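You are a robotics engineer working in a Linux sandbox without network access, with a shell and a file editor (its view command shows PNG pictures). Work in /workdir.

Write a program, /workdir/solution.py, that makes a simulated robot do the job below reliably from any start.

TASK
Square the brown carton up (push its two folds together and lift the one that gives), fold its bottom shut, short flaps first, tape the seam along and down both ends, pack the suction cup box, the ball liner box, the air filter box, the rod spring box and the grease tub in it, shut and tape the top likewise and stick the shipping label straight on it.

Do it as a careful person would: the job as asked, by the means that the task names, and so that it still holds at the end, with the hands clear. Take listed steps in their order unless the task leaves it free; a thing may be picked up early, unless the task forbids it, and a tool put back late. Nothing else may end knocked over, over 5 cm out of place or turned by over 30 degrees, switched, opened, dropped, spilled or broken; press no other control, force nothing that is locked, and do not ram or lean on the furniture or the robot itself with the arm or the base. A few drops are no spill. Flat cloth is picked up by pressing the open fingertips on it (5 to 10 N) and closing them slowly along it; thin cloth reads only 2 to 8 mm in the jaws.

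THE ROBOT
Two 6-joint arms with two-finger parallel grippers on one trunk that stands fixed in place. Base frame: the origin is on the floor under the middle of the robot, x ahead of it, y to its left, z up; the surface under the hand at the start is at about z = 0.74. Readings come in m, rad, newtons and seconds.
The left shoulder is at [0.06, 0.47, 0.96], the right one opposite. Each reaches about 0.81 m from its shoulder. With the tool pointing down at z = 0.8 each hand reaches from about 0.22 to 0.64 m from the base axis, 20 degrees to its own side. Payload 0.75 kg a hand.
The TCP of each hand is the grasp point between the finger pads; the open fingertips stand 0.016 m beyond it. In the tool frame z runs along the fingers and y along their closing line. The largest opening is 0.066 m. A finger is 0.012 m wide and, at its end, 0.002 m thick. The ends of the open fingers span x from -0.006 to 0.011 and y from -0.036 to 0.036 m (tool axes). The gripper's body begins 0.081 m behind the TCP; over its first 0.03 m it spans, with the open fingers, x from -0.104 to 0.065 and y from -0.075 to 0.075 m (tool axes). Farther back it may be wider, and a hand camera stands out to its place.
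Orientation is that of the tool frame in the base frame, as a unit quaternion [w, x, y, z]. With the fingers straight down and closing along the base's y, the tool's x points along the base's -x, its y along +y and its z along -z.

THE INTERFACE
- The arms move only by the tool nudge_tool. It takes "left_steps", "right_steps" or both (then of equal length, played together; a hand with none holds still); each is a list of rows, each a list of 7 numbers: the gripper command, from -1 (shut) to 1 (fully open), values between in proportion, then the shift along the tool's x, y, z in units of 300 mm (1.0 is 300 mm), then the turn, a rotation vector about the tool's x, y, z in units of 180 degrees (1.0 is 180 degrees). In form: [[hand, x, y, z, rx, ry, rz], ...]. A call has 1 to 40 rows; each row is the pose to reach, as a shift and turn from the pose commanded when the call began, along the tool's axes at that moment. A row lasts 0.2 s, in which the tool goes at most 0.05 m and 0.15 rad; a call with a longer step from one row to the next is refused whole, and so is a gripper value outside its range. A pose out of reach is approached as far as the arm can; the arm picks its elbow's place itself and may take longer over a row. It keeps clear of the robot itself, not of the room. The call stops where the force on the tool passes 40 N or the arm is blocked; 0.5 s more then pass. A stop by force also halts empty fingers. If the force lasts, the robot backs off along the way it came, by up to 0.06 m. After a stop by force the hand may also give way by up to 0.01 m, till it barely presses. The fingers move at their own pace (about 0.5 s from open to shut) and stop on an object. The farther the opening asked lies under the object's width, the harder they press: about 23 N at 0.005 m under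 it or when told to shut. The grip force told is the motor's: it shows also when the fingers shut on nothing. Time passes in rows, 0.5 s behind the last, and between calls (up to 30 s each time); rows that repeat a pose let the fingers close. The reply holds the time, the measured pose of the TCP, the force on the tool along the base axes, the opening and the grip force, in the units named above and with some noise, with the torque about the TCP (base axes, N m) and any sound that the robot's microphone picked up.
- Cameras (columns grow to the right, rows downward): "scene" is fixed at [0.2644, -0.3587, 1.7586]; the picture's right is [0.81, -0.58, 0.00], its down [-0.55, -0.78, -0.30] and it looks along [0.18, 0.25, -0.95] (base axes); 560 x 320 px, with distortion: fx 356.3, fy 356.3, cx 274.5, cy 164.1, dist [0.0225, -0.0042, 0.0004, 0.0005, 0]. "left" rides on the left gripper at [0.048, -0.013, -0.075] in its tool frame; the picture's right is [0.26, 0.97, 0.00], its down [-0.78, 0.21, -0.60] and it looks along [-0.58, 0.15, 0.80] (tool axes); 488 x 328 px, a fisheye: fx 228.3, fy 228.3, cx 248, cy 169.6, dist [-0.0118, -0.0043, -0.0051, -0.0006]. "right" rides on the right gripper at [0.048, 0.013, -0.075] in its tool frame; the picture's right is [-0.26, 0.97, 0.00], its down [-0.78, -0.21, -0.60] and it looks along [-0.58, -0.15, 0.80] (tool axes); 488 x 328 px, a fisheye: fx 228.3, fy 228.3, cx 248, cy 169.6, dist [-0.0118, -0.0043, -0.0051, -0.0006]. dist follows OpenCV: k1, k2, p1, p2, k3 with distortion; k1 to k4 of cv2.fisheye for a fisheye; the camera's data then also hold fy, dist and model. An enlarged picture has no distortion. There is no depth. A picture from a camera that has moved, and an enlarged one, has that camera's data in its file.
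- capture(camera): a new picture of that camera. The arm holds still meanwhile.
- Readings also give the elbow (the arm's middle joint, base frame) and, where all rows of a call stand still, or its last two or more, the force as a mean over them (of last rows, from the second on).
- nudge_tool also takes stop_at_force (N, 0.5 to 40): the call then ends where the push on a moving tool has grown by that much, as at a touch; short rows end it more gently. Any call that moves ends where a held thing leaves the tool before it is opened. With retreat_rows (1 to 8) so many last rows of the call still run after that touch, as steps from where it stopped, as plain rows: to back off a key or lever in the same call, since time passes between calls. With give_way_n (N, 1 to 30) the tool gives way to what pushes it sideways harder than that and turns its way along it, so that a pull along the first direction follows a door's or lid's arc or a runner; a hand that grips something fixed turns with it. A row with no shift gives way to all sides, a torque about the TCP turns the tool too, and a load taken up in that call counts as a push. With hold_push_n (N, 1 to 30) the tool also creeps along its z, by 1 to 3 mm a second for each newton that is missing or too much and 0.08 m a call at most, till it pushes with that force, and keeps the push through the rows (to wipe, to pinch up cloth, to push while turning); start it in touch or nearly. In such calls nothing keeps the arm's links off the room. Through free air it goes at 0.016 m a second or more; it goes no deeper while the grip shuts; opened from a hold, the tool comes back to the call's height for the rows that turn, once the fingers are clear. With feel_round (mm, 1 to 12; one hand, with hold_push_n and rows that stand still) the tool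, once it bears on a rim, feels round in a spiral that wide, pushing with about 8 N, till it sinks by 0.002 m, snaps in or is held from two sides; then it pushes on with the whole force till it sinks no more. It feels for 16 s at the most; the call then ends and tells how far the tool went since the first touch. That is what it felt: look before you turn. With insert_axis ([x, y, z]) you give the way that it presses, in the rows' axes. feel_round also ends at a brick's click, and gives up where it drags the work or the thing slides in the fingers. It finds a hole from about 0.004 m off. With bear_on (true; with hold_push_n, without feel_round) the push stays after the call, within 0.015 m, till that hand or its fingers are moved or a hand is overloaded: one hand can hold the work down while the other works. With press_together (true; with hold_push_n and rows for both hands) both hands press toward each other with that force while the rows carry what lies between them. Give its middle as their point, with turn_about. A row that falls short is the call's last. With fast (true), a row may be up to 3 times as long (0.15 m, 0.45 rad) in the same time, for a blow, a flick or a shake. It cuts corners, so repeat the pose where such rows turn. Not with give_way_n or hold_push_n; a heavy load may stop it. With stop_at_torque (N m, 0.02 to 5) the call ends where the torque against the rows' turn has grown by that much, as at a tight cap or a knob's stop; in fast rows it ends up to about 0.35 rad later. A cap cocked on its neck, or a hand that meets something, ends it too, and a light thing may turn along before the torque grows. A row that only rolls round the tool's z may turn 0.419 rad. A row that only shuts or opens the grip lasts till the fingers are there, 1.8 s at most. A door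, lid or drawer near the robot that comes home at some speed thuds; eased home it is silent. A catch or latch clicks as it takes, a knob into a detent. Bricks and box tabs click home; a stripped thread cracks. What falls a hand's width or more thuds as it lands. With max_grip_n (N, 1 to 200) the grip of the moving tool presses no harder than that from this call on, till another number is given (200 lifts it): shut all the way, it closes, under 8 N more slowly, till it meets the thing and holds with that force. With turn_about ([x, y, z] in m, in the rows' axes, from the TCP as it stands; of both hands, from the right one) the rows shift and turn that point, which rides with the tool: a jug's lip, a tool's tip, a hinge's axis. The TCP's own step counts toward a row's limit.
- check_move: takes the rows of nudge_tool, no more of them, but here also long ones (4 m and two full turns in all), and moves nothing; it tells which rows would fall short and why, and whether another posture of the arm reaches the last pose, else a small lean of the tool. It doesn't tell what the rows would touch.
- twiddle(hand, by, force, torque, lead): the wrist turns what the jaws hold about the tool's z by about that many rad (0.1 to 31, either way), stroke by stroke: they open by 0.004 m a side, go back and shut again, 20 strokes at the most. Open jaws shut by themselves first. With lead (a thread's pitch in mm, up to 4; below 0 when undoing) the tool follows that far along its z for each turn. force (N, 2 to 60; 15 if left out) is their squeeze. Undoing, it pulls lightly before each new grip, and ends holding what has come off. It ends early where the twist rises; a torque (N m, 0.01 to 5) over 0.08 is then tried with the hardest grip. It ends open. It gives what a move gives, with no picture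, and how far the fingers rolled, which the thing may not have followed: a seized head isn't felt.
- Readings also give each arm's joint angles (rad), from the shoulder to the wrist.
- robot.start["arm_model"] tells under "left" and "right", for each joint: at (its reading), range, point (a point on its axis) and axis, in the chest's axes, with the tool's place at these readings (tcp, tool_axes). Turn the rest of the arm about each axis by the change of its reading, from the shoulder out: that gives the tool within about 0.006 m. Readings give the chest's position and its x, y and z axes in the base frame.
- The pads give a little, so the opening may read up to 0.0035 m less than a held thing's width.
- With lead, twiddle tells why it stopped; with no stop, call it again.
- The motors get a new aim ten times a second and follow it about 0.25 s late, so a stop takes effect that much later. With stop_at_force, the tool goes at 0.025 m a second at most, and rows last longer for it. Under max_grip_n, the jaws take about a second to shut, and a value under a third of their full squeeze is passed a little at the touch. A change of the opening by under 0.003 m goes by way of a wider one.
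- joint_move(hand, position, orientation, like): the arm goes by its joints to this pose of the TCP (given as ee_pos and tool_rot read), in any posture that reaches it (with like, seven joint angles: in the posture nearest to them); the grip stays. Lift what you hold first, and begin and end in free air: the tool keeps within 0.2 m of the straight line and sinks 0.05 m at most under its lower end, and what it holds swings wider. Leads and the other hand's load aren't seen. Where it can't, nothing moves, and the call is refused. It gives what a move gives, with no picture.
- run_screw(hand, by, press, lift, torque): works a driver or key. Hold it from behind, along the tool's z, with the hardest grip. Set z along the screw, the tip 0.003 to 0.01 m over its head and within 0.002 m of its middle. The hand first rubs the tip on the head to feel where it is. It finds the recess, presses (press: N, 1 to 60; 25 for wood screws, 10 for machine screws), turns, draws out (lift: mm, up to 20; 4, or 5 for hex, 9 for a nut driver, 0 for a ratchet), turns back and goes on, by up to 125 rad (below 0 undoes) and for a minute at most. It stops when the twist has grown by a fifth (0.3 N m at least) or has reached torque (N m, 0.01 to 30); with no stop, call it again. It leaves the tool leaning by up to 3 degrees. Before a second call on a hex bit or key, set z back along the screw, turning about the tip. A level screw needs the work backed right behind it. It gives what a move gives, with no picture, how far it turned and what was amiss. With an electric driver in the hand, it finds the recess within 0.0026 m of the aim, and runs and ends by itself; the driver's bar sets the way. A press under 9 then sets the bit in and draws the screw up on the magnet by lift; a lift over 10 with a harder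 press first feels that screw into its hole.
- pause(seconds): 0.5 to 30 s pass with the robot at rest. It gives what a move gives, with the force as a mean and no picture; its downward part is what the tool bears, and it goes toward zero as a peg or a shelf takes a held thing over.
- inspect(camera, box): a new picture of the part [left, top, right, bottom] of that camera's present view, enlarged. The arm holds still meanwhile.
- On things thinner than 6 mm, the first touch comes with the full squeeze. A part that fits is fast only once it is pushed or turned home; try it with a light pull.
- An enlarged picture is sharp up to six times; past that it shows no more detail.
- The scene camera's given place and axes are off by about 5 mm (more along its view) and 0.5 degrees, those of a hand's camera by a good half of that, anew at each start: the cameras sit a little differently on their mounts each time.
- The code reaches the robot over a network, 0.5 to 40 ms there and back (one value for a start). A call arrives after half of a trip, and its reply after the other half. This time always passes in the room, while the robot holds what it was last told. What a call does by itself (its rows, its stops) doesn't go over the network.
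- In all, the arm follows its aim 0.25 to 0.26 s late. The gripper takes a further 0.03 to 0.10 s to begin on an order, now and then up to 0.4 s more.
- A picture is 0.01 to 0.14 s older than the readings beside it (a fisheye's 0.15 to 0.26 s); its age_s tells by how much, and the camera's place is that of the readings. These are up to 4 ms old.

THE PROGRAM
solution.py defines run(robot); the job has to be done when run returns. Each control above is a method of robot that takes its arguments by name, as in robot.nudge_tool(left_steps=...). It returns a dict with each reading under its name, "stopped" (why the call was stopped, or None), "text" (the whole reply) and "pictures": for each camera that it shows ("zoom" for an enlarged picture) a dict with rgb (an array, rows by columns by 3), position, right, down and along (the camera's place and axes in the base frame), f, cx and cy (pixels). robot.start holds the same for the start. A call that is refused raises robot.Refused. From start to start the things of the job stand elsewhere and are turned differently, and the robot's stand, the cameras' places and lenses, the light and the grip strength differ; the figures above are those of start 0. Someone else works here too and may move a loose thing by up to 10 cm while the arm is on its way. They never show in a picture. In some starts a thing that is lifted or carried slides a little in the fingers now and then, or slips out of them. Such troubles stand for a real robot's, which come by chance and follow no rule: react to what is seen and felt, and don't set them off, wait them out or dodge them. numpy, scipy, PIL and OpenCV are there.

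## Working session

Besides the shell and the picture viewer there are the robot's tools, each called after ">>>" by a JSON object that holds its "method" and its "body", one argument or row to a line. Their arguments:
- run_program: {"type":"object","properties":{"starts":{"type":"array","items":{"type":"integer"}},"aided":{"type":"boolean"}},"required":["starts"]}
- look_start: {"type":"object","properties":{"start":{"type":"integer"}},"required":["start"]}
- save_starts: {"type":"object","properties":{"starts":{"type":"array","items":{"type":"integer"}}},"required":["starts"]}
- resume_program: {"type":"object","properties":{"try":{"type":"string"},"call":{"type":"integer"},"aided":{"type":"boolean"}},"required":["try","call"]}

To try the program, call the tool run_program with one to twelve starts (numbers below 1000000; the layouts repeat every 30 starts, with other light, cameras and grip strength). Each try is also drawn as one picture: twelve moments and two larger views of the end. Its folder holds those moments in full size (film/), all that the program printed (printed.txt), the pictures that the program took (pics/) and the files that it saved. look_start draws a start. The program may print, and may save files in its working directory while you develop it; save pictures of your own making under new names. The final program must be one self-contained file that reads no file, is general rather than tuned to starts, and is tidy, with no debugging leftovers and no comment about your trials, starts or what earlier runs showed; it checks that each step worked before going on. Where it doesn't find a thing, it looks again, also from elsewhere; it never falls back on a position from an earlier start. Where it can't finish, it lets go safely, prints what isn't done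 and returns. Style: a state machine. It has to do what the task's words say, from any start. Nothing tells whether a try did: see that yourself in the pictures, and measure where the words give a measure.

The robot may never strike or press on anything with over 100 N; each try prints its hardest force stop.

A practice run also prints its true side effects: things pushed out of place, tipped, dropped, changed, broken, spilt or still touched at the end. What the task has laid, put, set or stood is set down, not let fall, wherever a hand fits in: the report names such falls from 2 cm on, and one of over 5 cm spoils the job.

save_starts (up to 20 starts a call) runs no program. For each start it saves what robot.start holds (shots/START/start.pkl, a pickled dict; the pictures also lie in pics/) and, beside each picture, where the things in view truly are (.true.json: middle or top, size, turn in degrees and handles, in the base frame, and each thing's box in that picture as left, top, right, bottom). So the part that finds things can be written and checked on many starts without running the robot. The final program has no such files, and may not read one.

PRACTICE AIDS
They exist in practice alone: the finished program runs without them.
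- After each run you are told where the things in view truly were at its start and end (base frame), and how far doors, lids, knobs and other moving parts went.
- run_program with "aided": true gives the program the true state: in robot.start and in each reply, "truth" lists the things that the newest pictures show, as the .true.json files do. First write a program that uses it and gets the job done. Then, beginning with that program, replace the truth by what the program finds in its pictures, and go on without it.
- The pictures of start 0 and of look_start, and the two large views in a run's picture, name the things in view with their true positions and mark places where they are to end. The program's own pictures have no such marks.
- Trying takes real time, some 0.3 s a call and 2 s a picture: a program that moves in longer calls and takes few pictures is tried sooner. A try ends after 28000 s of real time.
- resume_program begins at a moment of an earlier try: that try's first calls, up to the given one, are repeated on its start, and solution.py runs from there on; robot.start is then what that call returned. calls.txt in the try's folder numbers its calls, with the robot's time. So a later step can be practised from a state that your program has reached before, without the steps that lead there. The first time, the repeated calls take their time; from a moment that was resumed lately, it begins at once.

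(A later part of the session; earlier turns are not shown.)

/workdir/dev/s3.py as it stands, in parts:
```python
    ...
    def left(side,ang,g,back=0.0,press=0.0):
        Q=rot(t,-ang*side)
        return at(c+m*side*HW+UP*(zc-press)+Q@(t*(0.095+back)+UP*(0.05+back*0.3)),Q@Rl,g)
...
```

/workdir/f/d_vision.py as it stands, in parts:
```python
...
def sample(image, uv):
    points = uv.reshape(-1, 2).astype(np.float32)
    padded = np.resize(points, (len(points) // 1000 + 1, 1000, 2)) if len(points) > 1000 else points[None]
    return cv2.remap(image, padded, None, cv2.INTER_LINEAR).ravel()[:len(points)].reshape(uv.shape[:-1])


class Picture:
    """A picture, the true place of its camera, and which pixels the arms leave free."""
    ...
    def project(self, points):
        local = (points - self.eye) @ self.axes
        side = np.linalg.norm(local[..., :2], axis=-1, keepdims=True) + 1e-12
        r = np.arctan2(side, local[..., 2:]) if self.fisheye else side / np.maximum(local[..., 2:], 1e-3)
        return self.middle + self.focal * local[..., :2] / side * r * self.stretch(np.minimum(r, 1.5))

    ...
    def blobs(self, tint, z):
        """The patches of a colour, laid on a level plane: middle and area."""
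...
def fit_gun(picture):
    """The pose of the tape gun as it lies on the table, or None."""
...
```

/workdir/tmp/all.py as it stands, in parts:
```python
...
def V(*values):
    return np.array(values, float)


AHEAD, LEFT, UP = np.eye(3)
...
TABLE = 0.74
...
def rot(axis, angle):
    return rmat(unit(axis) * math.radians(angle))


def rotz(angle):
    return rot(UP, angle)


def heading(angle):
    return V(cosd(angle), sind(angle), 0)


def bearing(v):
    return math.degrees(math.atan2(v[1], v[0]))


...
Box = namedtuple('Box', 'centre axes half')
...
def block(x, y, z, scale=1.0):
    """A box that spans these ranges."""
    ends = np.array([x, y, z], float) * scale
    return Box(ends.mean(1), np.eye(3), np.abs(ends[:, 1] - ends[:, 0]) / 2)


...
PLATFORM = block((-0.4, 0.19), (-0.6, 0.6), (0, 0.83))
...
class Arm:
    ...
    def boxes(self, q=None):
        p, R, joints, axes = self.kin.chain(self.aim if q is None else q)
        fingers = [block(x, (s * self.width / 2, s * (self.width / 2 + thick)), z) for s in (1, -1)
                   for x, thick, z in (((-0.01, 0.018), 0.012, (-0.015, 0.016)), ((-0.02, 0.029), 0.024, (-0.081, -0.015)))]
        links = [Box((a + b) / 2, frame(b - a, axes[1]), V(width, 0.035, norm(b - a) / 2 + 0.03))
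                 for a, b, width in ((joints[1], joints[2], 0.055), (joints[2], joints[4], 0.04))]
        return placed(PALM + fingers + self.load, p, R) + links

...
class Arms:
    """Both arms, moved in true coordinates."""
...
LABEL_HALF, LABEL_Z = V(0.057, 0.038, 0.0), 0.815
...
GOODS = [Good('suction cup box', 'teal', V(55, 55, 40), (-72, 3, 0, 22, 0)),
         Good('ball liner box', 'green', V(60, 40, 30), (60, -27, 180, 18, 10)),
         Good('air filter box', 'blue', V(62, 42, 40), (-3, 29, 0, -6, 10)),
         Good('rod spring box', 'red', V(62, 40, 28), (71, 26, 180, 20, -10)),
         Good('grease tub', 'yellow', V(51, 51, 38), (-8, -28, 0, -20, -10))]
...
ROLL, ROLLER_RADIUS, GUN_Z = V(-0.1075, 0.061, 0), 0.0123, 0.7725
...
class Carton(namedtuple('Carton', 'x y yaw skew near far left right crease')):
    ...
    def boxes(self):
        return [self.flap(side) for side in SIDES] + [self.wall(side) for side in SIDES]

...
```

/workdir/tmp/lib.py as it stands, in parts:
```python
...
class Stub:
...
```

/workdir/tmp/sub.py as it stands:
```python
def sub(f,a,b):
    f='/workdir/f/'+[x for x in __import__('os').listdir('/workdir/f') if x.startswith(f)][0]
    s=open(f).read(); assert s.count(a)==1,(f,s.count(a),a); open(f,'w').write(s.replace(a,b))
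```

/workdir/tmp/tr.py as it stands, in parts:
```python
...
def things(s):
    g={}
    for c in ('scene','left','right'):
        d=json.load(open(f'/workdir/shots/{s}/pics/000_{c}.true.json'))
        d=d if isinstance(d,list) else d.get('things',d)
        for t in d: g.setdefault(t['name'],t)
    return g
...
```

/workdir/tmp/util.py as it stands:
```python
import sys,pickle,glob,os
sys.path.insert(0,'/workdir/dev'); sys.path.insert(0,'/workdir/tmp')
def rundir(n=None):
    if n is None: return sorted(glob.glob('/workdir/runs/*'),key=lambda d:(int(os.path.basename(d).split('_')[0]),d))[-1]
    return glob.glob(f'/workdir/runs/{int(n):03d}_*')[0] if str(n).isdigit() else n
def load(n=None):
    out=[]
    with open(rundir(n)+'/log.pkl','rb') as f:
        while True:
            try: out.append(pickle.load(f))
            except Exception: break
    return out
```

View /workdir/start0/pics/000_scene.png

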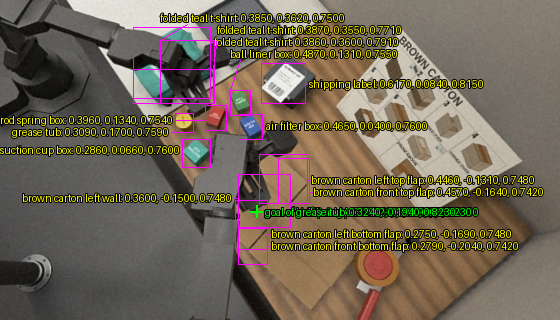

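```bash
cd /workdir; cat tmp/tr.py | head -30; python3 tmp/tr.py 2>&1 | head -70; cat tmp/lib.py tmp/fake.py tmp/sub.py tmp/z.sh tmp/o.sh; cat dev/e5.py | head -12; cat dev/e6.py dev/e7.py | head -40
```

```text
import json
def things(s):
    g={}
    for c in ('scene','left','right'):
        d=json.load(open(f'/workdir/shots/{s}/pics/000_{c}.true.json'))
        d=d if isinstance(d,list) else d.get('things',d)
        for t in d: g.setdefault(t['name'],t)
    return g
if __name__=='__main__':
  for s in range(30):
    g=things(s)
    def f(n):
        t=g.get(n)
        if not t: return '     -      '
        p=t.get('centre') or t.get('top')
        return f"{p[0]*100:3.0f},{p[1]*100:3.0f},{t.get('yaw',0):4.0f}"
    print(f'{s:2d}',' |'.join(f(n) for n in ('brown carton inside','suction cup box','ball liner box','air filter box','rod spring box','grease tub','shipping label')), [f(n) for n in g if 'gun' in n])
 0  32,-19, -77 | 29,  7, 102 | 49, 13, -11 | 46,  4, 176 | 40, 13, -55 | 31, 17,  70 | 62,  8, -76 []
 1  28,-15, -73 | 34,  8,-104 | 37, 17,  50 | 45,  6,  29 | 54,  3,  -8 | 51, 15,  83 | 64,  9, -65 []
 2  43,-11, -87 | 41,  6,-113 | 41, 23,-175 | 53,  8, -78 | 56, 25,  98 | 53, 18, 101 | 69, 14, -90 []
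 3  33,-12, -79 | 32,  9,-106 | 42, 17,-121 | 58, -1, -66 | 44,  8, -14 | 58,-10, 103 | 66, 16, -72 []
 4  29,-19, -73 | 32,  4, 144 | 48, 12,  24 | 40, 14, -30 | 44,  2,  35 | 62, -8, 128 | 61, 14, -98 []
 5  33,-15, -86 | 35,  5,-158 | 29, 16,  68 | 50,  5,-159 | 49, 18, -60 | 56, -7,-166 | 64, 11, -86 []
 6  42,-10, -90 | 55, 22, 160 | 30, 18, -16 | 42,  7,-157 | 52,  7,  59 | 43, 18,  98 | 64, 14, -90 []
 7  36, -9, -92 | 50, 20,-147 | 34, 10,-165 | 55,  6, -50 | 41, 21,-143 | 42,  7,  85 | 62, 20, -95 []
 8  36,-11, -67 | 32, 14, -89 | 36, 22, -86 | 48, 10, -88 | 50, 25, 110 | 57, 13, -72 | 65, 13, -86 []
 9  36,-10, -90 | 32, 10,-176 | 30, 19, -90 | 44, 10, 127 | 47, 22,  67 | 39, 18, -86 | 59, 14, -90 []
10  38,-11, -93 | 35, 10, -36 | 36, 23, -82 | 46, 20, -13 | 45, 11,-164 | 55, 12, 150 | 66, 18, -94 []
11  42,-10, -83 | 52, 22, 119 | 34, 13, -90 | 44, 10, 114 | 42, 21, 137 | 55, 11, -22 | 67, 12, -70 []
12  35,-18, -92 | 34, 15, -64 | 51, -1, -29 | 42,  3,-112 | 31, -0, -53 | 48, 14, -99 | 63, 12, -64 []
13  35,-19, -72 | 34, 10,  13 | 44, 18, 127 | 55, 16, -81 | 53,  1, -86 | 51,  8, -40 | 65,  9,-108 [' 52,-50,   7']
14  36,-20, -69 | 28,  1, -95 | 38, 18, -73 | 46,  5,  97 | 50, 16,   0 | 38,  2, -18 | 60,  7, -87 []
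15  34,-13,-103 | 51, 10, -34 | 29, 16,  69 | 31,  5,  98 | 41, 18, -12 | 40,  6, 117 | 62, 13, -75 []
16  45,-12,-124 | 34,  6,  -8 | 52, 19, -67 | 42, 10,  81 | 40, 20, -95 | 31, -3, 161 | 64, 15, -92 []
17  43,-13, -80 | 31, 10,-101 | 41,  8,  23 | 55, 16,  61 | 46, 16,  80 | 36, 20,-139 | 69, 14,-112 []
18  42,-11, -88 | 33, 12,-119 | 48, 22,  37 | 54, 12, -66 | 44, 12,  83 | 39, 22,-143 | 66, 15, -67 []
19  36,-10, -90 | 32, 25,  -1 | 50, 23, -23 | 35, 15, 169 | 48,  7, -13 | 48, 14, -90 | 59, 14, -90 []
20  46, -7, -85 | 33, 13, -59 | 34, 22, -80 | 41, 14, -91 | 55, 23,-176 | 54, 11,-139 | 64, 14, -97 []
21  43,-13, -85 | 52,  8,-144 | 29, 20, 122 | 54, 24,  88 | 35, 10,  92 | 44, 17,   0 | 63, 12,-113 []
22  36,-14, -74 | 34,  8, -70 | 35, 18, 167 | 45, 21, 121 | 58, -2,  87 | 46, 10,  34 | 62, 11, -81 []
23  37,-21, -62 | 51,  6,-179 | 39, 19, 102 | 49, 16, -67 | 42,  4,  23 | 30,  9, -67 | 62,  6, -66 []
24  37,-35, -55 | 43, -0, -24 | 33, -7,  57 | 53,-11, 119 | 62,-22, 162 | 52,  2,-125 | 64, -6, -70 []
25  42,-14, -90 | 42, 12,-165 | 52, 12,-140 | 35,  1, -51 | 31, 16,-117 | 56,  1, 157 | 64,  9, -90 []
26  42,-15, -93 | 35,  2,-161 | 39, 17, 101 | 52,  6,-104 | 55, 13, -87 | 64, -8, -45 | 64, 13, -83 []
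27  42,-12, -74 | 35,  7,   2 | 31, 18, -60 | 41, 16,-168 | 44,  7,-117 | 49, 18, -53 | 60, 13, -83 []
28  35,-11, -77 | 33,  8,-107 | 34, 17, -95 | 56, 23,   4 | 44, 14,-144 | 55, 12, 179 | 66, 15,-126 []
29  44, -9, -91 | 33,  9, -44 | 32, 20, -66 | 50, 14, -52 | 56, 23,-171 | 40, 18,  91 | 67, 11, -65 []
import sys,glob,time,pickle; sys.path.insert(0,'/workdir/tmp')
from util import load,rundir
exec(compile(''.join(open(f).read() for f in sorted(glob.glob('/workdir/f/[a-y]_*.py'))),'/workdir/tmp/all.py','exec'))
open('/workdir/tmp/all.py','w').write(''.join(open(f).read() for f in sorted(glob.glob('/workdir/f/[a-y]_*.py'))))
np.set_printoptions(precision=3,suppress=True,linewidth=200)
class Stub:
    def __init__(s,st): s.start=st
def draw(pic,P,col=(0,255,0),im=None):
    im=pic.data['rgb'][...,::-1].copy() if im is None else im
    for u,v in (pic.project(P) if P.shape[1]==3 else P): cv2.circle(im,(int(round(u)),int(round(v))),1,col,-1)
    return im
def mont(ims,cols=3,size=(560,320)):
    ims=[cv2.resize(i,size) for i in ims]
    while len(ims)%cols: ims.append(ims[0]*0)
    cv2.imwrite('/workdir/tmp/a.png',np.vstack([np.hstack(ims[i:i+cols]) for i in range(0,len(ims),cols)]))
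"""kinematic dry run with a perfect robot: python3 tmp/fake.py START"""
import sys,pickle,os,json,copy
s=int(sys.argv[1]); os.makedirs('/workdir/tmp/dry',exist_ok=True); os.chdir('/workdir/tmp/dry')
G={'__name__':'x'}; exec(compile(open('/workdir/solution.py').read(),'/workdir/solution.py','exec'),G)
import numpy as np
from scipy.spatial.transform import Rotation as Ro
sys.path.insert(0,'/workdir/tmp'); from tr import things
st=pickle.load(open(f'/workdir/shots/{s}/start.pkl','rb'))
class Fake:
    start=st
    class Refused(Exception): pass
    def __init__(s):
        s.r=dict(st,truth=list(things(int(sys.argv[1])).values())); s.a={h:G['Arm'](h,st) for h in G['HANDS']}
    def set(s,h,p,R,like=None):
        a=s.a[h]; a.told=(p,R); q=a.kin.nearest(p,R,a.angles if like is None else like)
        if q is None: print('FAKE unreachable',h,p); return
        q=q+G['SAG']*a.kin.gravity(q); a.angles=q; p,R=a.kin.pose(q); p=p.copy(); p[2]=max(p[2],0.74-(R@G['TIP'])[2])
        s.r=dict(s.r); s.r[h+'_ee_pos']=p.tolist(); s.r[h+'_tool_rot']=np.roll(Ro.from_matrix(R).as_quat(),1).tolist(); s.r[h+'_joint angles']=np.insert(q,2,0).tolist()
    def joint_move(s,hand,position,orientation,like):
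        s.set(hand,np.array(position),Ro.from_quat(np.roll(orientation,-1)).as_matrix(),np.delete(like,2)); return s.r
    def nudge_tool(s,**k):
        for h in G['HANDS']:
            p0,R0=s.a[h].told; rows=np.array(k.get(h+'_steps',[]))
            if not len(rows): continue
            d=np.diff(np.vstack([np.zeros(7),rows]),axis=0)
            if np.linalg.norm(d[:,1:4],axis=1).max()*0.3>0.05: print('FAKE long row')
            for r in rows: s.set(h,p0+R0@r[1:4]*0.3,R0@G['rmat'](r[4:]*np.pi))
        return s.r
    def capture(s,**k): return s.r
    def inspect(s,**k): return s.r
G['quiet']=lambda:None
G['run'](Fake())
def sub(f,a,b):
    f='/workdir/f/'+[x for x in __import__('os').listdir('/workdir/f') if x.startswith(f)][0]
    s=open(f).read(); assert s.count(a)==1,(f,s.count(a),a); open(f,'w').write(s.replace(a,b))
#!/bin/bash
# montage of the last run's pictures: z.sh pattern cols scale
cd /workdir; d=$(ls -dt runs/*|head -1); rm -f tmp/a.png; python3 tmp/mont.py tmp/a.png ${2:-3} ${3:-1.0} $(ls $d/pics/*.png | grep -v 000_ | tail -${4:-12} | grep -E "${1:-zoom}")
#!/bin/bash
cd /workdir; d=$(ls -dt runs/*|head -1); cut -c1-${1:-170} $d/out.txt
L,W,H,FL=0.23,0.16,0.10,0.08
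def cosd(x): return math.cos(math.radians(x))
def sind(x): return math.sin(math.radians(x))
def forked(lean_dir,deg,flip=1):
    """tool down, leaning toward lean_dir, fingers closing in the plane of the lean"""
    z=-(UP*cosd(deg)+unit(lean_dir)*sind(deg))
    return frame(z,flip*np.asarray(lean_dir))
def tipdist(b):
    (pl,Rl),(pr,Rr)=b.arm['left'].pose,b.arm['right'].pose
    return np.linalg.norm(pl+Rl@TIP-pr-Rr@TIP)
def open_up(b,O,a):
    RL=tilted(-a,24,-a); RR=tilted(a,10,a)
def run(robot):
    b,_=resume(robot,'028',20)
    a=rotz(2)@V(0,-1,0)
    c0=V(0.420,-0.238,0.823)
    r=roll(b,c0,V(0.41,-0.10,0.872),a,V(0,-1,0),0.1185)
    l,rr=V(*T(r,'left wall')['centre']),V(*T(r,'right wall')['centre'])
    ck(b,c=(l+rr)/2,a=unit(rr-l))
    short_flaps(b,(l+rr)/2,unit(rr-l),0.92)
    ck(b)
def run(robot):
    b,x=resume(robot,'030',32)
    c,a=x['c'],x['a']; zr=0.92
    def pose(side,ang,r=0.05,out=0.0,inner=False):
        o=a*side
        hinge=c*V(1,1,0)+UP*zr+o*0.1135
        along=UP*cosd(ang)-o*sind(ang); normal=o*cosd(ang)+UP*sind(ang)
        lean=np.interp(ang,[0,90,135],[35,25,20]) if not inner else np.interp(ang,[-135,-60,0],[25,15,10])
        R=forked(o,lean,side*(-1))
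        return at(hinge+along*r+normal*(0.005+out)*(-1 if inner else 1),R,0.0)
    for h,s in (('left',-1),('right',1)):
        p,R,g=pose(s,0,0.06,0.03); b.jump(h,p+UP*0.03,R)
    b.move(left=pose(-1,0,0.06,0.02),right=pose(1,0,0.06,0.02)); say(b,'outside')
    def rr(t): return np.interp(t,[0,90,140],[0.06,0.055,0.06])
    for angs in ((0,15,30,45,60,75,90),(105,120,135),(150,)):
        b.move(left=[pose(-1,t,rr(t)) for t in angs],right=[pose(1,t,rr(t)) for t in angs],speed=0.05,hold=1); say(b,f'{angs[-1]}'); look(b,pat='bottom')
    b.move(left=[pose(-1,t,0.045) for t in (110,85,60)],right=[pose(1,t,0.045) for t in (110,85,60)],speed=0.04)
    (pl,Rl),(pr,Rr)=b.arm['left'].goal,b.arm['right'].goal
    b.move(left=(pl+UP*0.06-a*0.1,Rl),right=(pr+UP*0.06+a*0.1,Rr)); r=look(b)
    ck(b,r=r['truth'])
```

```bash
cd /workdir; cat > tmp/lay.py <<'EOF'
from lib import *
from tr import things
cv2.setNumThreads(1)
L={}; ims=[]
for s in range(30):
    st=pickle.load(open(f'/workdir/shots/{s}/start.pkl','rb')); A=Arms(Stub(st))
    pic=Picture(st['pictures']['scene'],np.eye(3),np.zeros(3),A.left.boxes()+A.right.boxes())
    g=things(s); k=g.get('brown carton'); 
    gun=fit_gun(pic)
    # ortho
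    X,Y=np.meshgrid(np.arange(0.95,0.15,-0.004),np.arange(0.45,-0.85,-0.004),indexing='ij')
    P=np.dstack([X,Y,X*0+TABLE]); uv=pic.project(P).astype(np.float32)
    o=cv2.remap(pic.data['rgb'],uv,None,cv2.INTER_LINEAR)[...,::-1].copy()
    cv2.putText(o,str(s),(2,14),0,0.5,(0,0,255),2); ims.append(o)
    O=V(*k['centre'])-heading(k['yaw'])*0.1165 if k else None
    roll=None if gun is None else (gun[0]+gun[1]@ROLL,bearing(gun[1][:,0]))
    print(s,None if k is None else (O[:2],k['yaw']),roll,[ (round(m[0],2),round(m[1],2),round(a,3)) for m,a in pic.blobs('white',TABLE) if a>0.03], pic.eye)
    L[s]=dict(O=O,yaw=k and k['yaw'],gun=gun)
pickle.dump(L,open('/workdir/tmp/LAY.pkl','wb'))
cv2.imwrite('/workdir/tmp/a.png',np.vstack([np.hstack(ims[i:i+5]) for i in range(0,30,5)]))
EOF
cd tmp; timeout 300 python3 lay.py
```

```text
0 (array([ 0.342, -0.07 ]), -77.0) (array([ 0.501, -0.486,  0.772]), 25.25) [(np.float64(0.94), np.float64(-0.09), 0.61)] [ 0.264 -0.359  1.759]
1 (array([ 0.292, -0.027]), -73.0) (array([ 0.531, -0.513,  0.772]), -4.5) [(np.float64(0.86), np.float64(-0.25), 0.15), (np.float64(0.66), np.float64(0.61), 0.325)] [ 0.161 -0.099  1.772]
2 None (array([ 0.574, -0.465,  0.772]), 11.0) [(np.float64(0.69), np.float64(0.66), 0.511), (np.float64(0.98), np.float64(-0.22), 0.168)] [0.335 0.06  1.792]
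3 (array([0.353, 0.005]), -79.0) (array([ 0.524, -0.438,  0.772]), 15.25) [(np.float64(1.09), np.float64(0.56), 0.034), (np.float64(0.69), np.float64(0.52), 0.299), (np.float64(0.96), np.float64(-0.27), 0.18)] [0.257 0.068 1.792]
4 (array([ 0.302, -0.065]), -73.0) (array([ 0.452, -0.495,  0.772]), 19.75) [(np.float64(0.36), np.float64(-1.15), 0.174), (np.float64(0.9), np.float64(-0.25), 0.17), (np.float64(0.68), np.float64(0.65), 0.516)] [ 0.296 -0.2    1.79 ]
5 (array([ 0.363, -0.034]), -86.0) (array([ 0.531, -0.467,  0.772]), 8.875) [(np.float64(0.9), np.float64(-0.29), 0.191), (np.float64(0.3), np.float64(0.45), 0.068), (np.float64(0.7), np.float64(0.42), 0.152)] [ 0.188 -0.459  1.779]
6 None (array([ 0.531, -0.484,  0.772]), 10.75) [(np.float64(0.66), np.float64(0.72), 0.514), (np.float64(0.94), np.float64(-0.23), 0.161)] [0.288 0.05  1.817]
7 None (array([ 0.487, -0.466,  0.772]), 11.124999999999998) [(np.float64(0.59), np.float64(-0.78), 0.083), (np.float64(0.9), np.float64(-0.26), 0.154), (np.float64(0.51), np.float64(0.54), 0.175)] [ 0.264 -0.172  1.816]
8 (array([0.356, 0.01 ]), -67.0) (array([ 0.553, -0.411,  0.772]), 24.249999999999996) [(np.float64(1.03), np.float64(0.03), 0.455), (np.float64(0.54), np.float64(0.37), 0.043)] [ 0.36  -0.331  1.763]
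9 None (array([ 0.471, -0.481,  0.772]), 10.875) [(np.float64(0.83), np.float64(-0.23), 0.119), (np.float64(0.58), np.float64(0.58), 0.236)] [ 0.27  -0.071  1.807]
10 None (array([ 0.592, -0.446,  0.772]), 5.125) [(np.float64(0.81), np.float64(-0.13), 0.179), (np.float64(0.48), np.float64(0.64), 0.035)] [ 0.161 -0.163  1.763]
11 (array([0.448, 0.02 ]), -83.0) (array([ 0.513, -0.429,  0.772]), 23.625) [(np.float64(0.3), np.float64(0.46), 0.037), (np.float64(0.91), np.float64(-0.21), 0.158), (np.float64(0.62), np.float64(0.62), 0.189)] [ 0.109 -0.443  2.092]
12 (array([ 0.399, -0.063]), -92.0) None [(np.float64(0.3), np.float64(0.39), 0.045), (np.float64(0.8), np.float64(0.5), 0.131), (np.float64(0.86), np.float64(-0.33), 0.15)] [ 0.005 -0.167  1.759]
13 None None [(np.float64(0.65), np.float64(0.48), 0.313), (np.float64(0.95), np.float64(-0.32), 0.17)] [0.131 0.074 1.982]
14 (array([ 0.356, -0.081]), -69.0) (array([ 0.46 , -0.502,  0.772]), 18.125) [(np.float64(0.58), np.float64(-0.86), 0.118), (np.float64(0.83), np.float64(-0.28), 0.176), (np.float64(0.67), np.float64(0.63), 0.409)] [-0.081 -0.28   2.04 ]
15 (array([ 0.405, -0.026]), -103.0) (array([ 0.482, -0.512,  0.772]), 5.249999999999999) [(np.float64(0.04), np.float64(0.1), 0.106), (np.float64(0.47), np.float64(-0.86), 0.304), (np.float64(0.72), np.float64(0.26), 0.644)] [ 0.005 -0.073  2.084]
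16 None (array([ 0.522, -0.452,  0.772]), 1.0) [(np.float64(0.06), np.float64(-1.33), 0.061), (np.float64(0.93), np.float64(-0.21), 0.163), (np.float64(0.91), np.float64(0.56), 1.139)] [ 0.347 -0.016  1.771]
17 None (array([ 0.575, -0.448,  0.772]), -3.0000000000000004) [(np.float64(0.12), np.float64(-0.01), 0.032), (np.float64(0.57), np.float64(-0.72), 0.114), (np.float64(0.87), np.float64(-0.24), 0.101), (np.float64(0.7), np.float64(0.44), 0.038), (np.float64(0.61), np.float64(0.51), 0.154)] [ 0.28  -0.125  1.819]
18 None (array([ 0.537, -0.488,  0.772]), 15.875000000000002) [(np.float64(1.11), np.float64(0.18), 1.073)] [ 0.175 -0.506  1.572]
19 None (array([ 0.467, -0.477,  0.772]), 10.375) [(np.float64(0.63), np.float64(0.6), 0.346), (np.float64(0.86), np.float64(-0.22), 0.153), (np.float64(1.02), np.float64(0.77), 0.031)] [ 0.117 -0.008  2.114]
20 (array([0.49 , 0.054]), -85.0) (array([ 0.536, -0.426,  0.772]), 1.5000000000000002) [(np.float64(0.86), np.float64(-0.19), 0.115), (np.float64(0.71), np.float64(0.6), 0.45)] [0.296 0.001 1.796]
21 None (array([ 0.483, -0.446,  0.772]), -7.75) [(np.float64(0.04), np.float64(0.14), 0.058), (np.float64(0.59), np.float64(-0.89), 0.268), (np.float64(0.84), np.float64(-0.2), 0.16), (np.float64(0.79), np.float64(0.56), 0.419)] [-0.04  -0.011  2.092]
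22 (array([ 0.373, -0.019]), -74.0) (array([ 0.532, -0.444,  0.772]), 28.375) [(np.float64(0.53), np.float64(-0.82), 0.051), (np.float64(0.91), np.float64(-0.31), 0.152), (np.float64(0.53), np.float64(0.57), 0.155)] [ 0.261 -0.156  1.813]
23 (array([ 0.352, -0.083]), -62.0) (array([ 0.532, -0.541,  0.772]), 17.000000000000004) [(np.float64(0.9), np.float64(-0.24), 0.173)] [ 0.239 -0.387  1.759]
24 None (array([ 0.621, -0.696,  0.772]), 5.249999999999999) [(np.float64(0.68), np.float64(-1.09), 0.043), (np.float64(0.93), np.float64(-0.43), 0.177), (np.float64(0.87), np.float64(0.36), 0.986)] [0.06  0.162 1.931]
25 None None [(np.float64(0.89), np.float64(-0.26), 0.133), (np.float64(0.73), np.float64(0.6), 0.504)] [ 0.268 -0.079  1.812]
26 None (array([ 0.544, -0.489,  0.772]), 2.125) [(np.float64(0.89), np.float64(-0.31), 0.168), (np.float64(0.65), np.float64(0.62), 0.518)] [0.113 0.117 1.982]
27 (array([0.43 , 0.003]), -74.0) (array([ 0.484, -0.468,  0.772]), 23.375000000000004) [(np.float64(0.13), np.float64(-1.12), 0.405), (np.float64(1.02), np.float64(0.21), 1.488)] [0.269 0.097 1.801]
28 (array([0.369, 0.013]), -77.0) (array([ 0.523, -0.429,  0.772]), 14.500000000000002) [(np.float64(0.92), np.float64(-0.29), 0.181), (np.float64(1.04), np.float64(0.29), 0.795)] [0.231 0.133 1.796]
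29 (array([0.485, 0.023]), -91.0) (array([ 0.525, -0.445,  0.772]), 8.5) [(np.float64(0.92), np.float64(-0.21), 0.175), (np.float64(0.88), np.float64(0.38), 0.037), (np.float64(0.54), np.float64(0.63), 0.07)] [ 0.249 -0.232  1.786]
```

View /workdir/tmp/a.png

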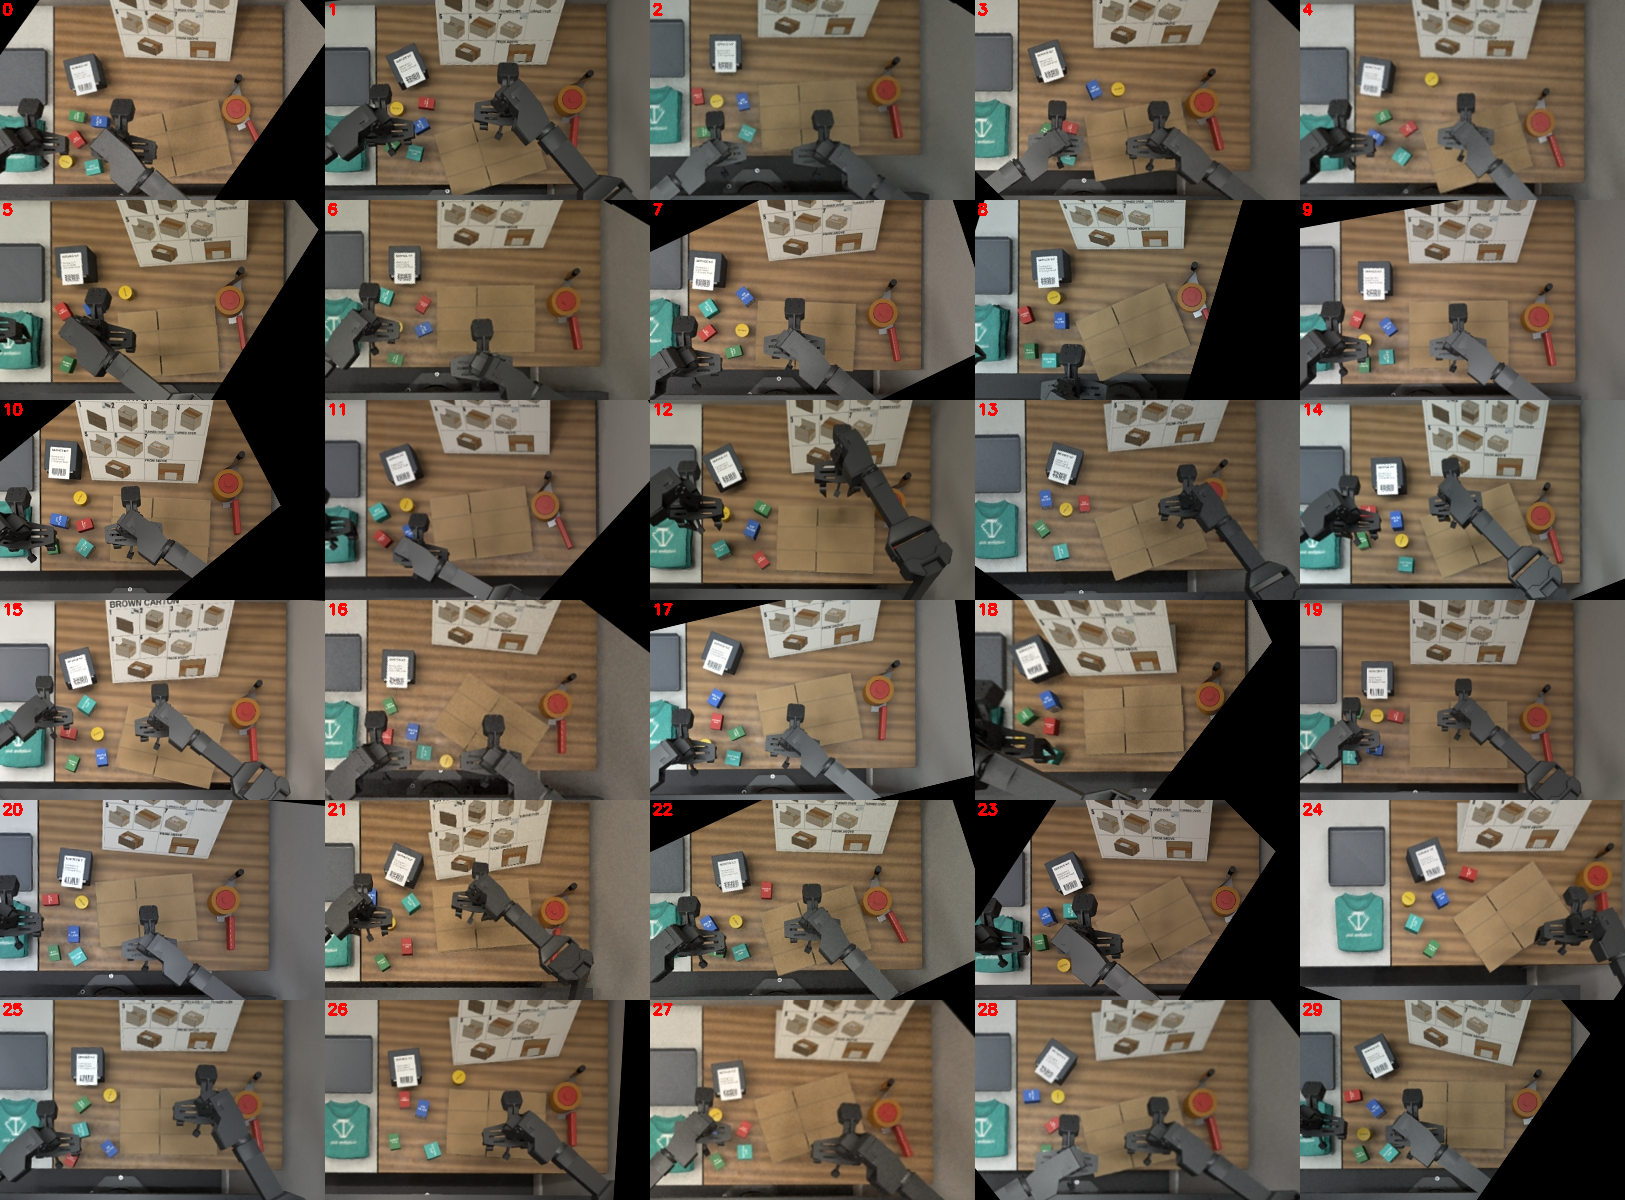

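```bash
cd /workdir; python3 - <<'EOF'
import sys; sys.path.insert(0,'tmp')
from tr import things
g=things(0)
for n,t in g.items(): print(n,{k:v for k,v in t.items() if k not in('name','box')})
EOF
tail -8 dev/e5.py; cat dev/e8.py | head -22; cat dev/e9.py
```

```text
brown carton {'centre': [0.368, -0.184, 0.742], 'size': [0.23, 0.101, 0.004], 'yaw': -77.0, 'tilt': 0, 'foot_top_z': [0.74, 0.743]}
suction cup box {'centre': [0.286, 0.066, 0.76], 'size': [0.055, 0.055, 0.04], 'yaw': 102.0, 'tilt': 0, 'foot_top_z': [0.74, 0.78]}
brown carton inside {'top': [0.324, -0.194, 0.823], 'size': [0.218, 0.148], 'yaw': -77.0}
ball liner box {'centre': [0.487, 0.131, 0.755], 'size': [0.04, 0.06, 0.03], 'yaw': -11.0, 'tilt': 0, 'foot_top_z': [0.74, 0.77]}
air filter box {'centre': [0.465, 0.04, 0.76], 'size': [0.042, 0.062, 0.04], 'yaw': 176.0, 'tilt': 0, 'foot_top_z': [0.74, 0.78]}
rod spring box {'centre': [0.396, 0.134, 0.754], 'size': [0.04, 0.062, 0.028], 'yaw': -55.0, 'tilt': 0, 'foot_top_z': [0.74, 0.768]}
grease tub {'centre': [0.309, 0.17, 0.759], 'size': [0.051, 0.051, 0.038], 'yaw': 70.0, 'tilt': 0, 'foot_top_z': [0.74, 0.778]}
shipping label {'centre': [0.617, 0.084, 0.815], 'size': [0.076, 0.114, 0.0], 'yaw': -76.0, 'tilt': 0, 'foot_top_z': [0.814, 0.816]}
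brown carton left bottom flap {'centre': [0.275, -0.169, 0.748], 'handles': [[0.249, -0.201, 0.749]], 'moves': 'turns', 'axis': [0.22, -0.98, 0.03], 'pivot': [0.315, -0.16, 0.748], 'now': 0.0, 'shut_open': [90.0, 0.0]}
brown carton left wall {'centre': [0.36, -0.15, 0.748], 'moves': 'turns', 'axis': [-0.98, -0.22, 0.0], 'pivot': [0.378, -0.228, 0.749], 'now': 2.0, 'shut_open': [90.0, 0.0]}
brown carton front bottom flap {'centre': [0.279, -0.204, 0.742], 'handles': [[0.239, -0.174, 0.742]], 'moves': 'turns', 'axis': [-0.22, 0.98, 0.0], 'pivot': [0.319, -0.195, 0.742], 'now': 0.0, 'shut_open': [90.0, 0.0]}
brown carton left top flap {'centre': [0.446, -0.131, 0.748], 'handles': [[0.477, -0.124, 0.748]], 'moves': 'turns', 'axis': [-0.22, 0.98, -0.03], 'pivot': [0.406, -0.14, 0.748], 'now': 0.0, 'shut_open': [90.0, 0.0]}
folded teal t-shirt {'centre': [0.386, 0.36, 0.791], 'size': [0.189, 0.229, 0.021], 'yaw': -90.0, 'tilt': 0, 'foot_top_z': [0.779, 0.804]}
brown carton front top flap {'centre': [0.457, -0.164, 0.742], 'handles': [[0.489, -0.157, 0.742]], 'moves': 'turns', 'axis': [0.22, -0.98, 0.0], 'pivot': [0.417, -0.173, 0.742], 'now': 0.0, 'shut_open': [90.0, 0.0]}
        b.move(right=corner(th,s,0.004,0.007),speed=0.03,hold=1); say(b,f'over{th}','right'); look(b,pat='wall')
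    b.move(right=[corner(th,s,0,-0.002) for th in (130,120,110,100,90,80)],speed=0.04)
    p,R=b.arm['right'].goal; b.move(right=(p+UP*0.05+a*0.02,R)); r=look(b,pat='carton')
def run(robot):
    b=mkbot(robot)
    a=V(0,-1,0)
    open_up(b,V(0.41,0.02,TABLE),a)
    ck(b)
def gun(b,half=70):
    p,R=b.arm['right'].pose
    r=shot(b,p,half); r2=b.robot.capture(camera='right'); r3=b.robot.capture(camera='left')
    t=[t for x in (r,r2,r3) for t in x['truth'] if 'gun' in t['name']]
    print('   gun',[(t['centre'],t['yaw'],t['tilt'],t['foot_top_z']) for t in t[:1]],'in tool',np.round(R.T@(V(*t[0]['centre'])-p),3) if t else None,'q',np.round(b.arm['right'].q,2))
def run(robot):
    b=mkbot(robot)
    G=V(0.434,-0.486,0.769); u=rotz(10)@V(1,0,0); v=np.cross(UP,u)
    RC=G+u*0.034+v*0.0077
    b.move(left=(V(0.25,0.1,1.0),tilted(V(0,1,0),45,V(0,0,1))),right=(V(0.35,-0.42,0.95),DOWN))
    R=tilted(-u,10,u); p=RC-u*0.08-v*0.027; p[2]=0.769
    print(b.arm['right'].kin.solutions(p,R))
    b.jump('right',p+UP*0.1,R)
    b.move(right=[(p+UP*0.08,R,0.05),(p+UP*0.02,R)]); b.move(right=(p,R),speed=0.04); b.settle('right'); say(b,'at','right')
    b.grip('right',0.0,4); say(b,'grip','right'); print(b.arm['right'].squeeze); gun(b)
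    F=RC+u*0.118-v*0.027; F[2]=0.743
    def arc(a): return (F+rot(v,a)@(p-F),tilted(-u,max(0,10-a/3),u))
    for angs in ((10,20,30),(40,50),(60,70)):
        b.move(right=[arc(a) for a in angs],speed=0.08,hold=1); say(b,f'arc{angs[-1]}','right'); gun(b)
    p2,R2=b.arm['right'].goal
    b.move(right=(p2+V(-0.08,0.03,0.1),R2),speed=0.08,hold=1); say(b,'up','right'); gun(b)
    ck(b)
def run(robot):
    b,x=resume(robot,'034',55)
    c,t=x['c'],rotz(-31)@V(-1,0,0)
    c,yaw=long_flaps(b,c,t); print(c,yaw)
    ck(b,c=c,t=t,yaw=yaw)
```

```bash
cd /workdir
python3 - <<'EOF'
import sys; sys.path.insert(0,'/workdir/tmp')
from sub import sub
sub('a_','from scipy.optimize import least_squares, minimize','from scipy.optimize import least_squares')
sub('d_','''def fit_good(picture''','''def fit_room(picture):
    """The table's near edge, its left edge, and boxes for the table, the wall and what else stands there for good."""
    def plan(image, xs, ys):
        """An image laid on the table, with no value where it is hidden."""
        uv = picture.project(np.stack(np.meshgrid(xs, ys, [TABLE], indexing='ij'), -1)[:, :, 0])
        return np.ma.masked_where(sample(picture.free, uv) < 0.9, sample(image, uv))

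    def edge(line, rows):
        """Where wood begins along a line."""
        level = np.ma.median(rows, axis=1)
        steps = [level[n:n + 4].mean() - level[n - 4:n].mean() for n in range(4, len(line) - 4)]
        return line[4 + np.argmax([step or 0 for step in steps])]

    wood = picture.colour[..., 1] + picture.colour[..., 2]
    xs, ys = np.arange(0.17, 0.42, 0.005), np.arange(0.42, -0.05, -0.005)
    left = edge(ys, plan(wood, np.arange(0.4, 0.9, 0.01), ys).T)
    near = edge(xs, plan(wood, xs, left - np.arange(0.02, 0.85, 0.01)))
    xs, ys = np.arange(0.56, 0.95, 0.005), left - np.arange(0.2, 0.84, 0.01)
    bare = plan(wood, xs, ys)
    pale = (bare < np.ma.median(bare[:12]) / 2).filled(False) & (plan(picture.colour[..., 0], xs, ys) > 4.5).filled(False)
    sheet = cv2.morphologyEx(pale.astype(np.uint8), cv2.MORPH_OPEN, np.ones((3, 3)))
    fronts = np.column_stack([xs[sheet.argmax(0)], ys])[sheet.any(0)]
    room = [PLATFORM, block((near, 1.2), (left - 0.935, left), (0, TABLE)), block((near, 1.2), (left + 0.005, 1), (0, 0.81)),
            block((-0.5, 1.2), (left - 1.2, left - 0.935), (0, 2))]
    lines = [(np.abs(fronts @ heading(yaw)[:2] - away) < 0.008, yaw, away)
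             for yaw in range(-20, 21, 2) for away in np.arange(0.5, 0.9, 0.004)]
    on_line, yaw, away = max(lines, key=lambda line: line[0].sum())
    if on_line.sum() >= 12:
        span = fronts[on_line] @ heading(yaw + 90)[:2]
        axes = rotz(yaw) @ rot(LEFT, -BOARD_SLOPE)
        foot = heading(yaw) * away + heading(yaw + 90) * (span.min() + span.max()) / 2 + UP * TABLE
        room.append(Box(foot + axes @ V(0.2, 0, -0.04), axes, V(0.205, np.ptp(span) / 2 + 0.04, 0.045)))
    return near, left, room


def fit_good(picture''')
sub('c_',"LABEL_HALF, LABEL_Z = V(0.057, 0.038, 0.0), 0.815\n","LABEL_HALF, LABEL_Z = V(0.057, 0.038, 0.0), 0.815\nFEEDER = block((-0.034, 0.088), (-0.06, 0.06), (TABLE - LABEL_Z, 0))    # in the label's frame\nBOARD_SLOPE = 40\n")
EOF
cat > tmp/lay.py <<'EOF'
from lib import *
from tr import things
cv2.setNumThreads(1)
old=pickle.load(open('/workdir/tmp/LAY.pkl','rb'))
L={}; ims=[]
for s in range(30):
    st=pickle.load(open(f'/workdir/shots/{s}/start.pkl','rb')); A=Arms(Stub(st))
    pic=Picture(st['pictures']['scene'],np.eye(3),np.zeros(3),A.left.boxes()+A.right.boxes())
    g=things(s); k=g['brown carton inside']
    gun=old[s]['gun']
    if gun is None:
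        x,y,w={12:(0.53,-0.50,8),13:(0.555,-0.49,7),25:(0.54,-0.48,8)}[s]; gun=(V(x,y,GUN_Z)-rotz(w)@ROLL,rotz(w))
    near,left,room=fit_room(pic)
    O=V(*k['top'])+heading(k['yaw']+90)*0.045-heading(k['yaw'])*0.1165
    goods={G.name:(*g[G.name]['centre'][:2],g[G.name]['yaw']+90) for G in GOODS}
    lb=g['shipping label']
    L[s]=dict(flat=(O[0],O[1],k['yaw'],2),gun=gun,near=near,left=left,room=[tuple(b) for b in room],goods=goods,label=(*lb['centre'][:2],lb['yaw']+90))
    b=room[-1]; foot=b.centre-b.axes@V(0.2,0,-0.04)
    print(s,round(near,3),round(left,3),len(room),foot[:2],round(bearing(b.axes[:,0])),b.half[1].round(2),'flat',O[:2],k['yaw'])
pickle.dump(L,open('/workdir/tmp/LAY.pkl','wb'))
EOF
cd tmp; timeout 300 python3 lay.py; ls ../runs | tail -8
```

```text
0 0.215 0.235 5 [ 0.715 -0.26 ] -2 0.25 flat [ 0.342 -0.07 ] -77.0
1 0.21 0.245 5 [ 0.7   -0.225] 0 0.25 flat [ 0.292 -0.026] -73.0
2 0.33 0.29 5 [ 0.804 -0.19 ] 0 0.25 flat [0.469 0.012] -87.0
3 0.265 0.275 5 [ 0.765 -0.255] 2 0.23 flat [0.354 0.006] -79.0
4 0.215 0.23 5 [ 0.72 -0.24] -2 0.25 flat [ 0.302 -0.064] -73.0
5 0.22 0.245 5 [ 0.7  -0.32] 4 0.25 flat [ 0.363 -0.035] -86.0
6 0.28 0.275 5 [ 0.76  -0.215] 2 0.25 flat [0.46  0.022] -90.0
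7 0.275 0.2 5 [ 0.733 -0.24 ] 6 0.25 flat [0.412 0.022] -92.0
8 0.255 0.275 5 [ 0.756 -0.165] 0 0.25 flat [0.356 0.011] -67.0
9 0.215 0.285 5 [ 0.7 -0.2] 0 0.26 flat [0.41  0.022] -90.0
10 0.265 0.29 5 [ 0.628 -0.13 ] -2 0.25 flat [0.435 0.007] -93.0
11 0.245 0.285 5 [ 0.737 -0.225] -2 0.24 flat [0.447 0.02 ] -83.0
12 0.205 0.24 5 [ 0.886 -0.255] 18 0.2 flat [ 0.399 -0.063] -92.0
13 0.265 0.245 5 [ 0.767 -0.296] 6 0.25 flat [ 0.354 -0.068] -72.0
14 0.205 0.245 5 [ 0.639 -0.39 ] -6 0.14 flat [ 0.356 -0.08 ] -69.0
15 0.21 0.23 5 [ 0.632 -0.21 ] 4 0.25 flat [ 0.406 -0.028] -103.0
16 0.27 0.28 5 [ 0.757 -0.185] -6 0.25 flat [ 0.553 -0.045] -124.0
17 0.275 0.305 5 [ 0.755 -0.23 ] 8 0.25 flat [ 0.452 -0.01 ] -80.0
18 0.265 0.295 5 [ 0.657 -0.14 ] 2 0.26 flat [0.464 0.005] -88.0
19 0.215 0.28 5 [ 0.7 -0.2] 0 0.25 flat [0.41  0.022] -90.0
20 0.27 0.295 5 [ 0.739 -0.165] -6 0.25 flat [0.49  0.054] -85.0
21 0.215 0.31 5 [ 0.67 -0.2 ] 8 0.24 flat [ 0.464 -0.006] -85.0
22 0.27 0.285 5 [ 0.743 -0.265] -2 0.25 flat [ 0.373 -0.019] -74.0
23 0.215 0.225 5 [ 0.715 -0.265] -2 0.25 flat [ 0.352 -0.083] -62.0
24 0.285 0.09 5 [ 0.75  -0.395] 2 0.26 flat [ 0.344 -0.229] -55.0
25 0.275 0.235 5 [ 0.748 -0.245] 0 0.25 flat [ 0.46  -0.028] -90.0
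26 0.255 0.24 5 [ 0.713 -0.27 ] 4 0.25 flat [ 0.474 -0.037] -93.0
27 0.21 0.24 5 [ 0.715 -0.26 ] -2 0.25 flat [0.431 0.002] -74.0
28 0.27 0.28 5 [ 0.724 -0.191] 6 0.31 flat [0.369 0.013] -77.0
29 0.275 0.285 5 [ 0.737 -0.189] -12 0.25 flat [0.486 0.024] -91.0
062_start1
062_start12
062_start16
062_start18
062_start2
062_start21
062_start23
062_start9
```

```bash
cd /workdir/tmp; cat util.py | head -20; cat > g1.py <<'EOF'
from lib import *
for run in ('059','040','057'):
    log=load(run)
    for n,(name,k,r) in enumerate(log):
        if 'right' in r.get('pictures',{}) and r['right_grasp_force']>10:
            print(run,n,name,r['right_grip_width'],[ (t['centre'],t['yaw'],t['tilt']) for t in r.get('truth',[]) if 'gun' in t['name']])
for run in ('052','059'):
    log=load(run)
    print(run,[(n,l[7:]) for n,(name,k,r) in enumerate(log) for l in r.get('text','').split('\n') if l.startswith('heard')])
EOF
timeout 100 python3 g1.py; cut -c1-200 ../runs/059*/out.txt | head -50
```

```text
import sys,pickle,glob,os
sys.path.insert(0,'/workdir/dev'); sys.path.insert(0,'/workdir/tmp')
def rundir(n=None):
    if n is None: return sorted(glob.glob('/workdir/runs/*'),key=lambda d:(int(os.path.basename(d).split('_')[0]),d))[-1]
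    return glob.glob(f'/workdir/runs/{int(n):03d}_*')[0] if str(n).isdigit() else n
def load(n=None):
    out=[]
    with open(rundir(n)+'/log.pkl','rb') as f:
        while True:
            try: out.append(pickle.load(f))
            except Exception: break
    return out
    c [0.462, -0.031, 0.792] y-33.0 t90; c back bottom flap 90; c back top flap 88; c back wall 88; c front bottom flap 90; c front top flap 90; c left top flap 90; c left wall 92; c right top flap 90
   inside [0.418, -0.099, 0.748] -33.0
#526 hover r p [ 0.563 -0.19   1.112] err [ 0.4 -0.2  0.7] [-0.1 -0.3 -0.1] F [-5. -2. -6.] w 0.0217 
     roller [-171.    0.   61.] T [0.12 0.11 0.04] carton [0.417, -0.099, 0.748] -33.0 gun in tool [ 0.041 -0.016  0.043] -26.0 91 []
#532 beside r p [ 0.547 -0.177  0.994] err [-0.6  3.6  1.1] [0.2 0.2 0.3] F [ 0.  0. -2.] w 0.0217 
     roller [-157.    3.  -57.] T [ 0.05  0.18 -0.02] carton [0.417, -0.099, 0.748] -33.0 gun in tool [ 0.041 -0.017  0.042] -26.0 91 []
#534 on r p [ 0.51  -0.157  0.991] err [ 14.  -14.6  -2.3] [-0.9 -0.6 -1.4] F [11.  2. -5.] w 0.0218 
     roller [-119.   -2.  -60.] T [-0.25 -0.4  -0.06] carton [0.416, -0.098, 0.748] -33.0 gun in tool [ 0.041 -0.018  0.042] -30.0 91 []
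#536 far r p [ 0.489 -0.143  1.042] err [ 10.8 -11.9  -2.9] [-1.  -0.3 -0.7] F [ 4. -2. -7.] w 0.0219 
     roller [-114.   -3.   -6.] T [-0.24 -0.51 -0.05] carton [0.415, -0.098, 0.748] -33.0 gun in tool [ 0.041 -0.019  0.042] -32.0 91 ['heard: rip']
#538 edge r p [ 0.503 -0.154  1.057] err [ 6.5 -6.2  1.8] [-0.5 -0.6 -0.4] F [ 8.  3. -1.] w 0.0217 
     roller [-110.   -2.    6.] T [-0.09 -0.22  0.03] carton [0.414, -0.098, 0.748] -33.0 gun in tool [ 0.041 -0.018  0.043] -29.0 91 ['heard: rip']
#540 top r p [ 0.45  -0.116  1.062] err [ 2.4 -0.2  6.2] [ 0.5 -0.7  0.1] F [6. 4. 2.] w 0.0217 
     roller [-43.   4.  11.] T [-0.12  0.1   0.04] carton [0.414, -0.098, 0.748] -33.0 gun in tool [ 0.042 -0.018  0.043] -24.0 92 ['heard: rip, rip']
#548 top2 r p [0.225 0.029 1.021] err [ 0.5 -0.   3.7] [ 0.6  0.1 -0. ] F [-0. -7. -2.] w 0.0217 
     roller [114.   2.   7.] T [-0.15 -0.01  0.1 ] carton [0.413, -0.097, 0.748] -33.0 gun in tool [ 0.044 -0.019  0.042] -31.0 92 ['heard: rip, rip, rip']
#550 past r p [0.125 0.094 0.91 ] err [-0.5  0.7  1.6] [ 1.   1.4 -0.3] F [ 2. -3. -2.] w 0.0217 
     roller [159.  -1.  -7.] T [ 0.23  0.43 -0.02] carton [0.413, -0.097, 0.748] -33.0 gun in tool [ 0.044 -0.018  0.043] -32.0 91 []
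#552 on r p [0.139 0.074 0.906] err [-25.5   5.9  -2.4] [1.  1.2 2.5] F [-8. 12. -6.] w 0.0221 
     roller [137.  -0. -11.] T [ 0.28  0.59 -0.27] carton [0.414, -0.098, 0.748] -33.0 gun in tool [ 0.045 -0.016  0.043] -30.0 91 ['heard: rip']
#554 near r p [0.141 0.075 0.897] err [-23.7   6.9  43.9] [1.7 0.9 2.2] F [-4. -7.  6.] w 0.0221 
     roller [136.   1. -20.] T [-0.29  1.45  0.33] carton [0.415, -0.099, 0.748] -32.0 gun in tool [ 0.044 -0.016  0.043] -30.0 92 ['heard: rip']
#556 off r p [0.161 0.069 1.079] err [-4.7  2.1 26.4] [0.1 1.  0.5] F [ 0.  2. -7.] w 0.0221 
     roller [166.  -1.  84.] T [ 0.24  0.14 -0.07] carton [0.415, -0.099, 0.748] -32.0 gun in tool [ 0.045 -0.016  0.042] -32.0 90 ['heard: snap']
#558 up r p [ 0.532 -0.169  1.233] err [-13.3  10.1  32. ] [-0.7 -0.8  0.2] F [-4. -3. -7.] w 0.0219 
     roller [-137.    1.  182.] T [ 0.1  -0.01 -0.01] carton [0.415, -0.099, 0.748] -32.0 gun in tool [ 0.043 -0.015  0.043] -26.0 91 []
    c [0.422, -0.025, 0.792] y-76.0 t90; c back top flap 89; c front top flap 90; c left top flap 90; c left wall 92; c right top flap 90; c right wall 92
   no inside
CHECKPOINT 580
[array([ 0.87,  0.73,  1.75, -1.86,  0.8 , -2.27]), array([ 0.87,  0.73,  1.75,  1.28, -0.8 ,  0.87])]Traceback (most recent call last):
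  File "/workdir/tmp/g1.py", line 5, in <module>
    if 'right' in r.get('pictures',{}) and r['right_grasp_force']>10:
                                           ~^^^^^^^^^^^^^^^^^^^^^
KeyError: 'right_grasp_force'
```

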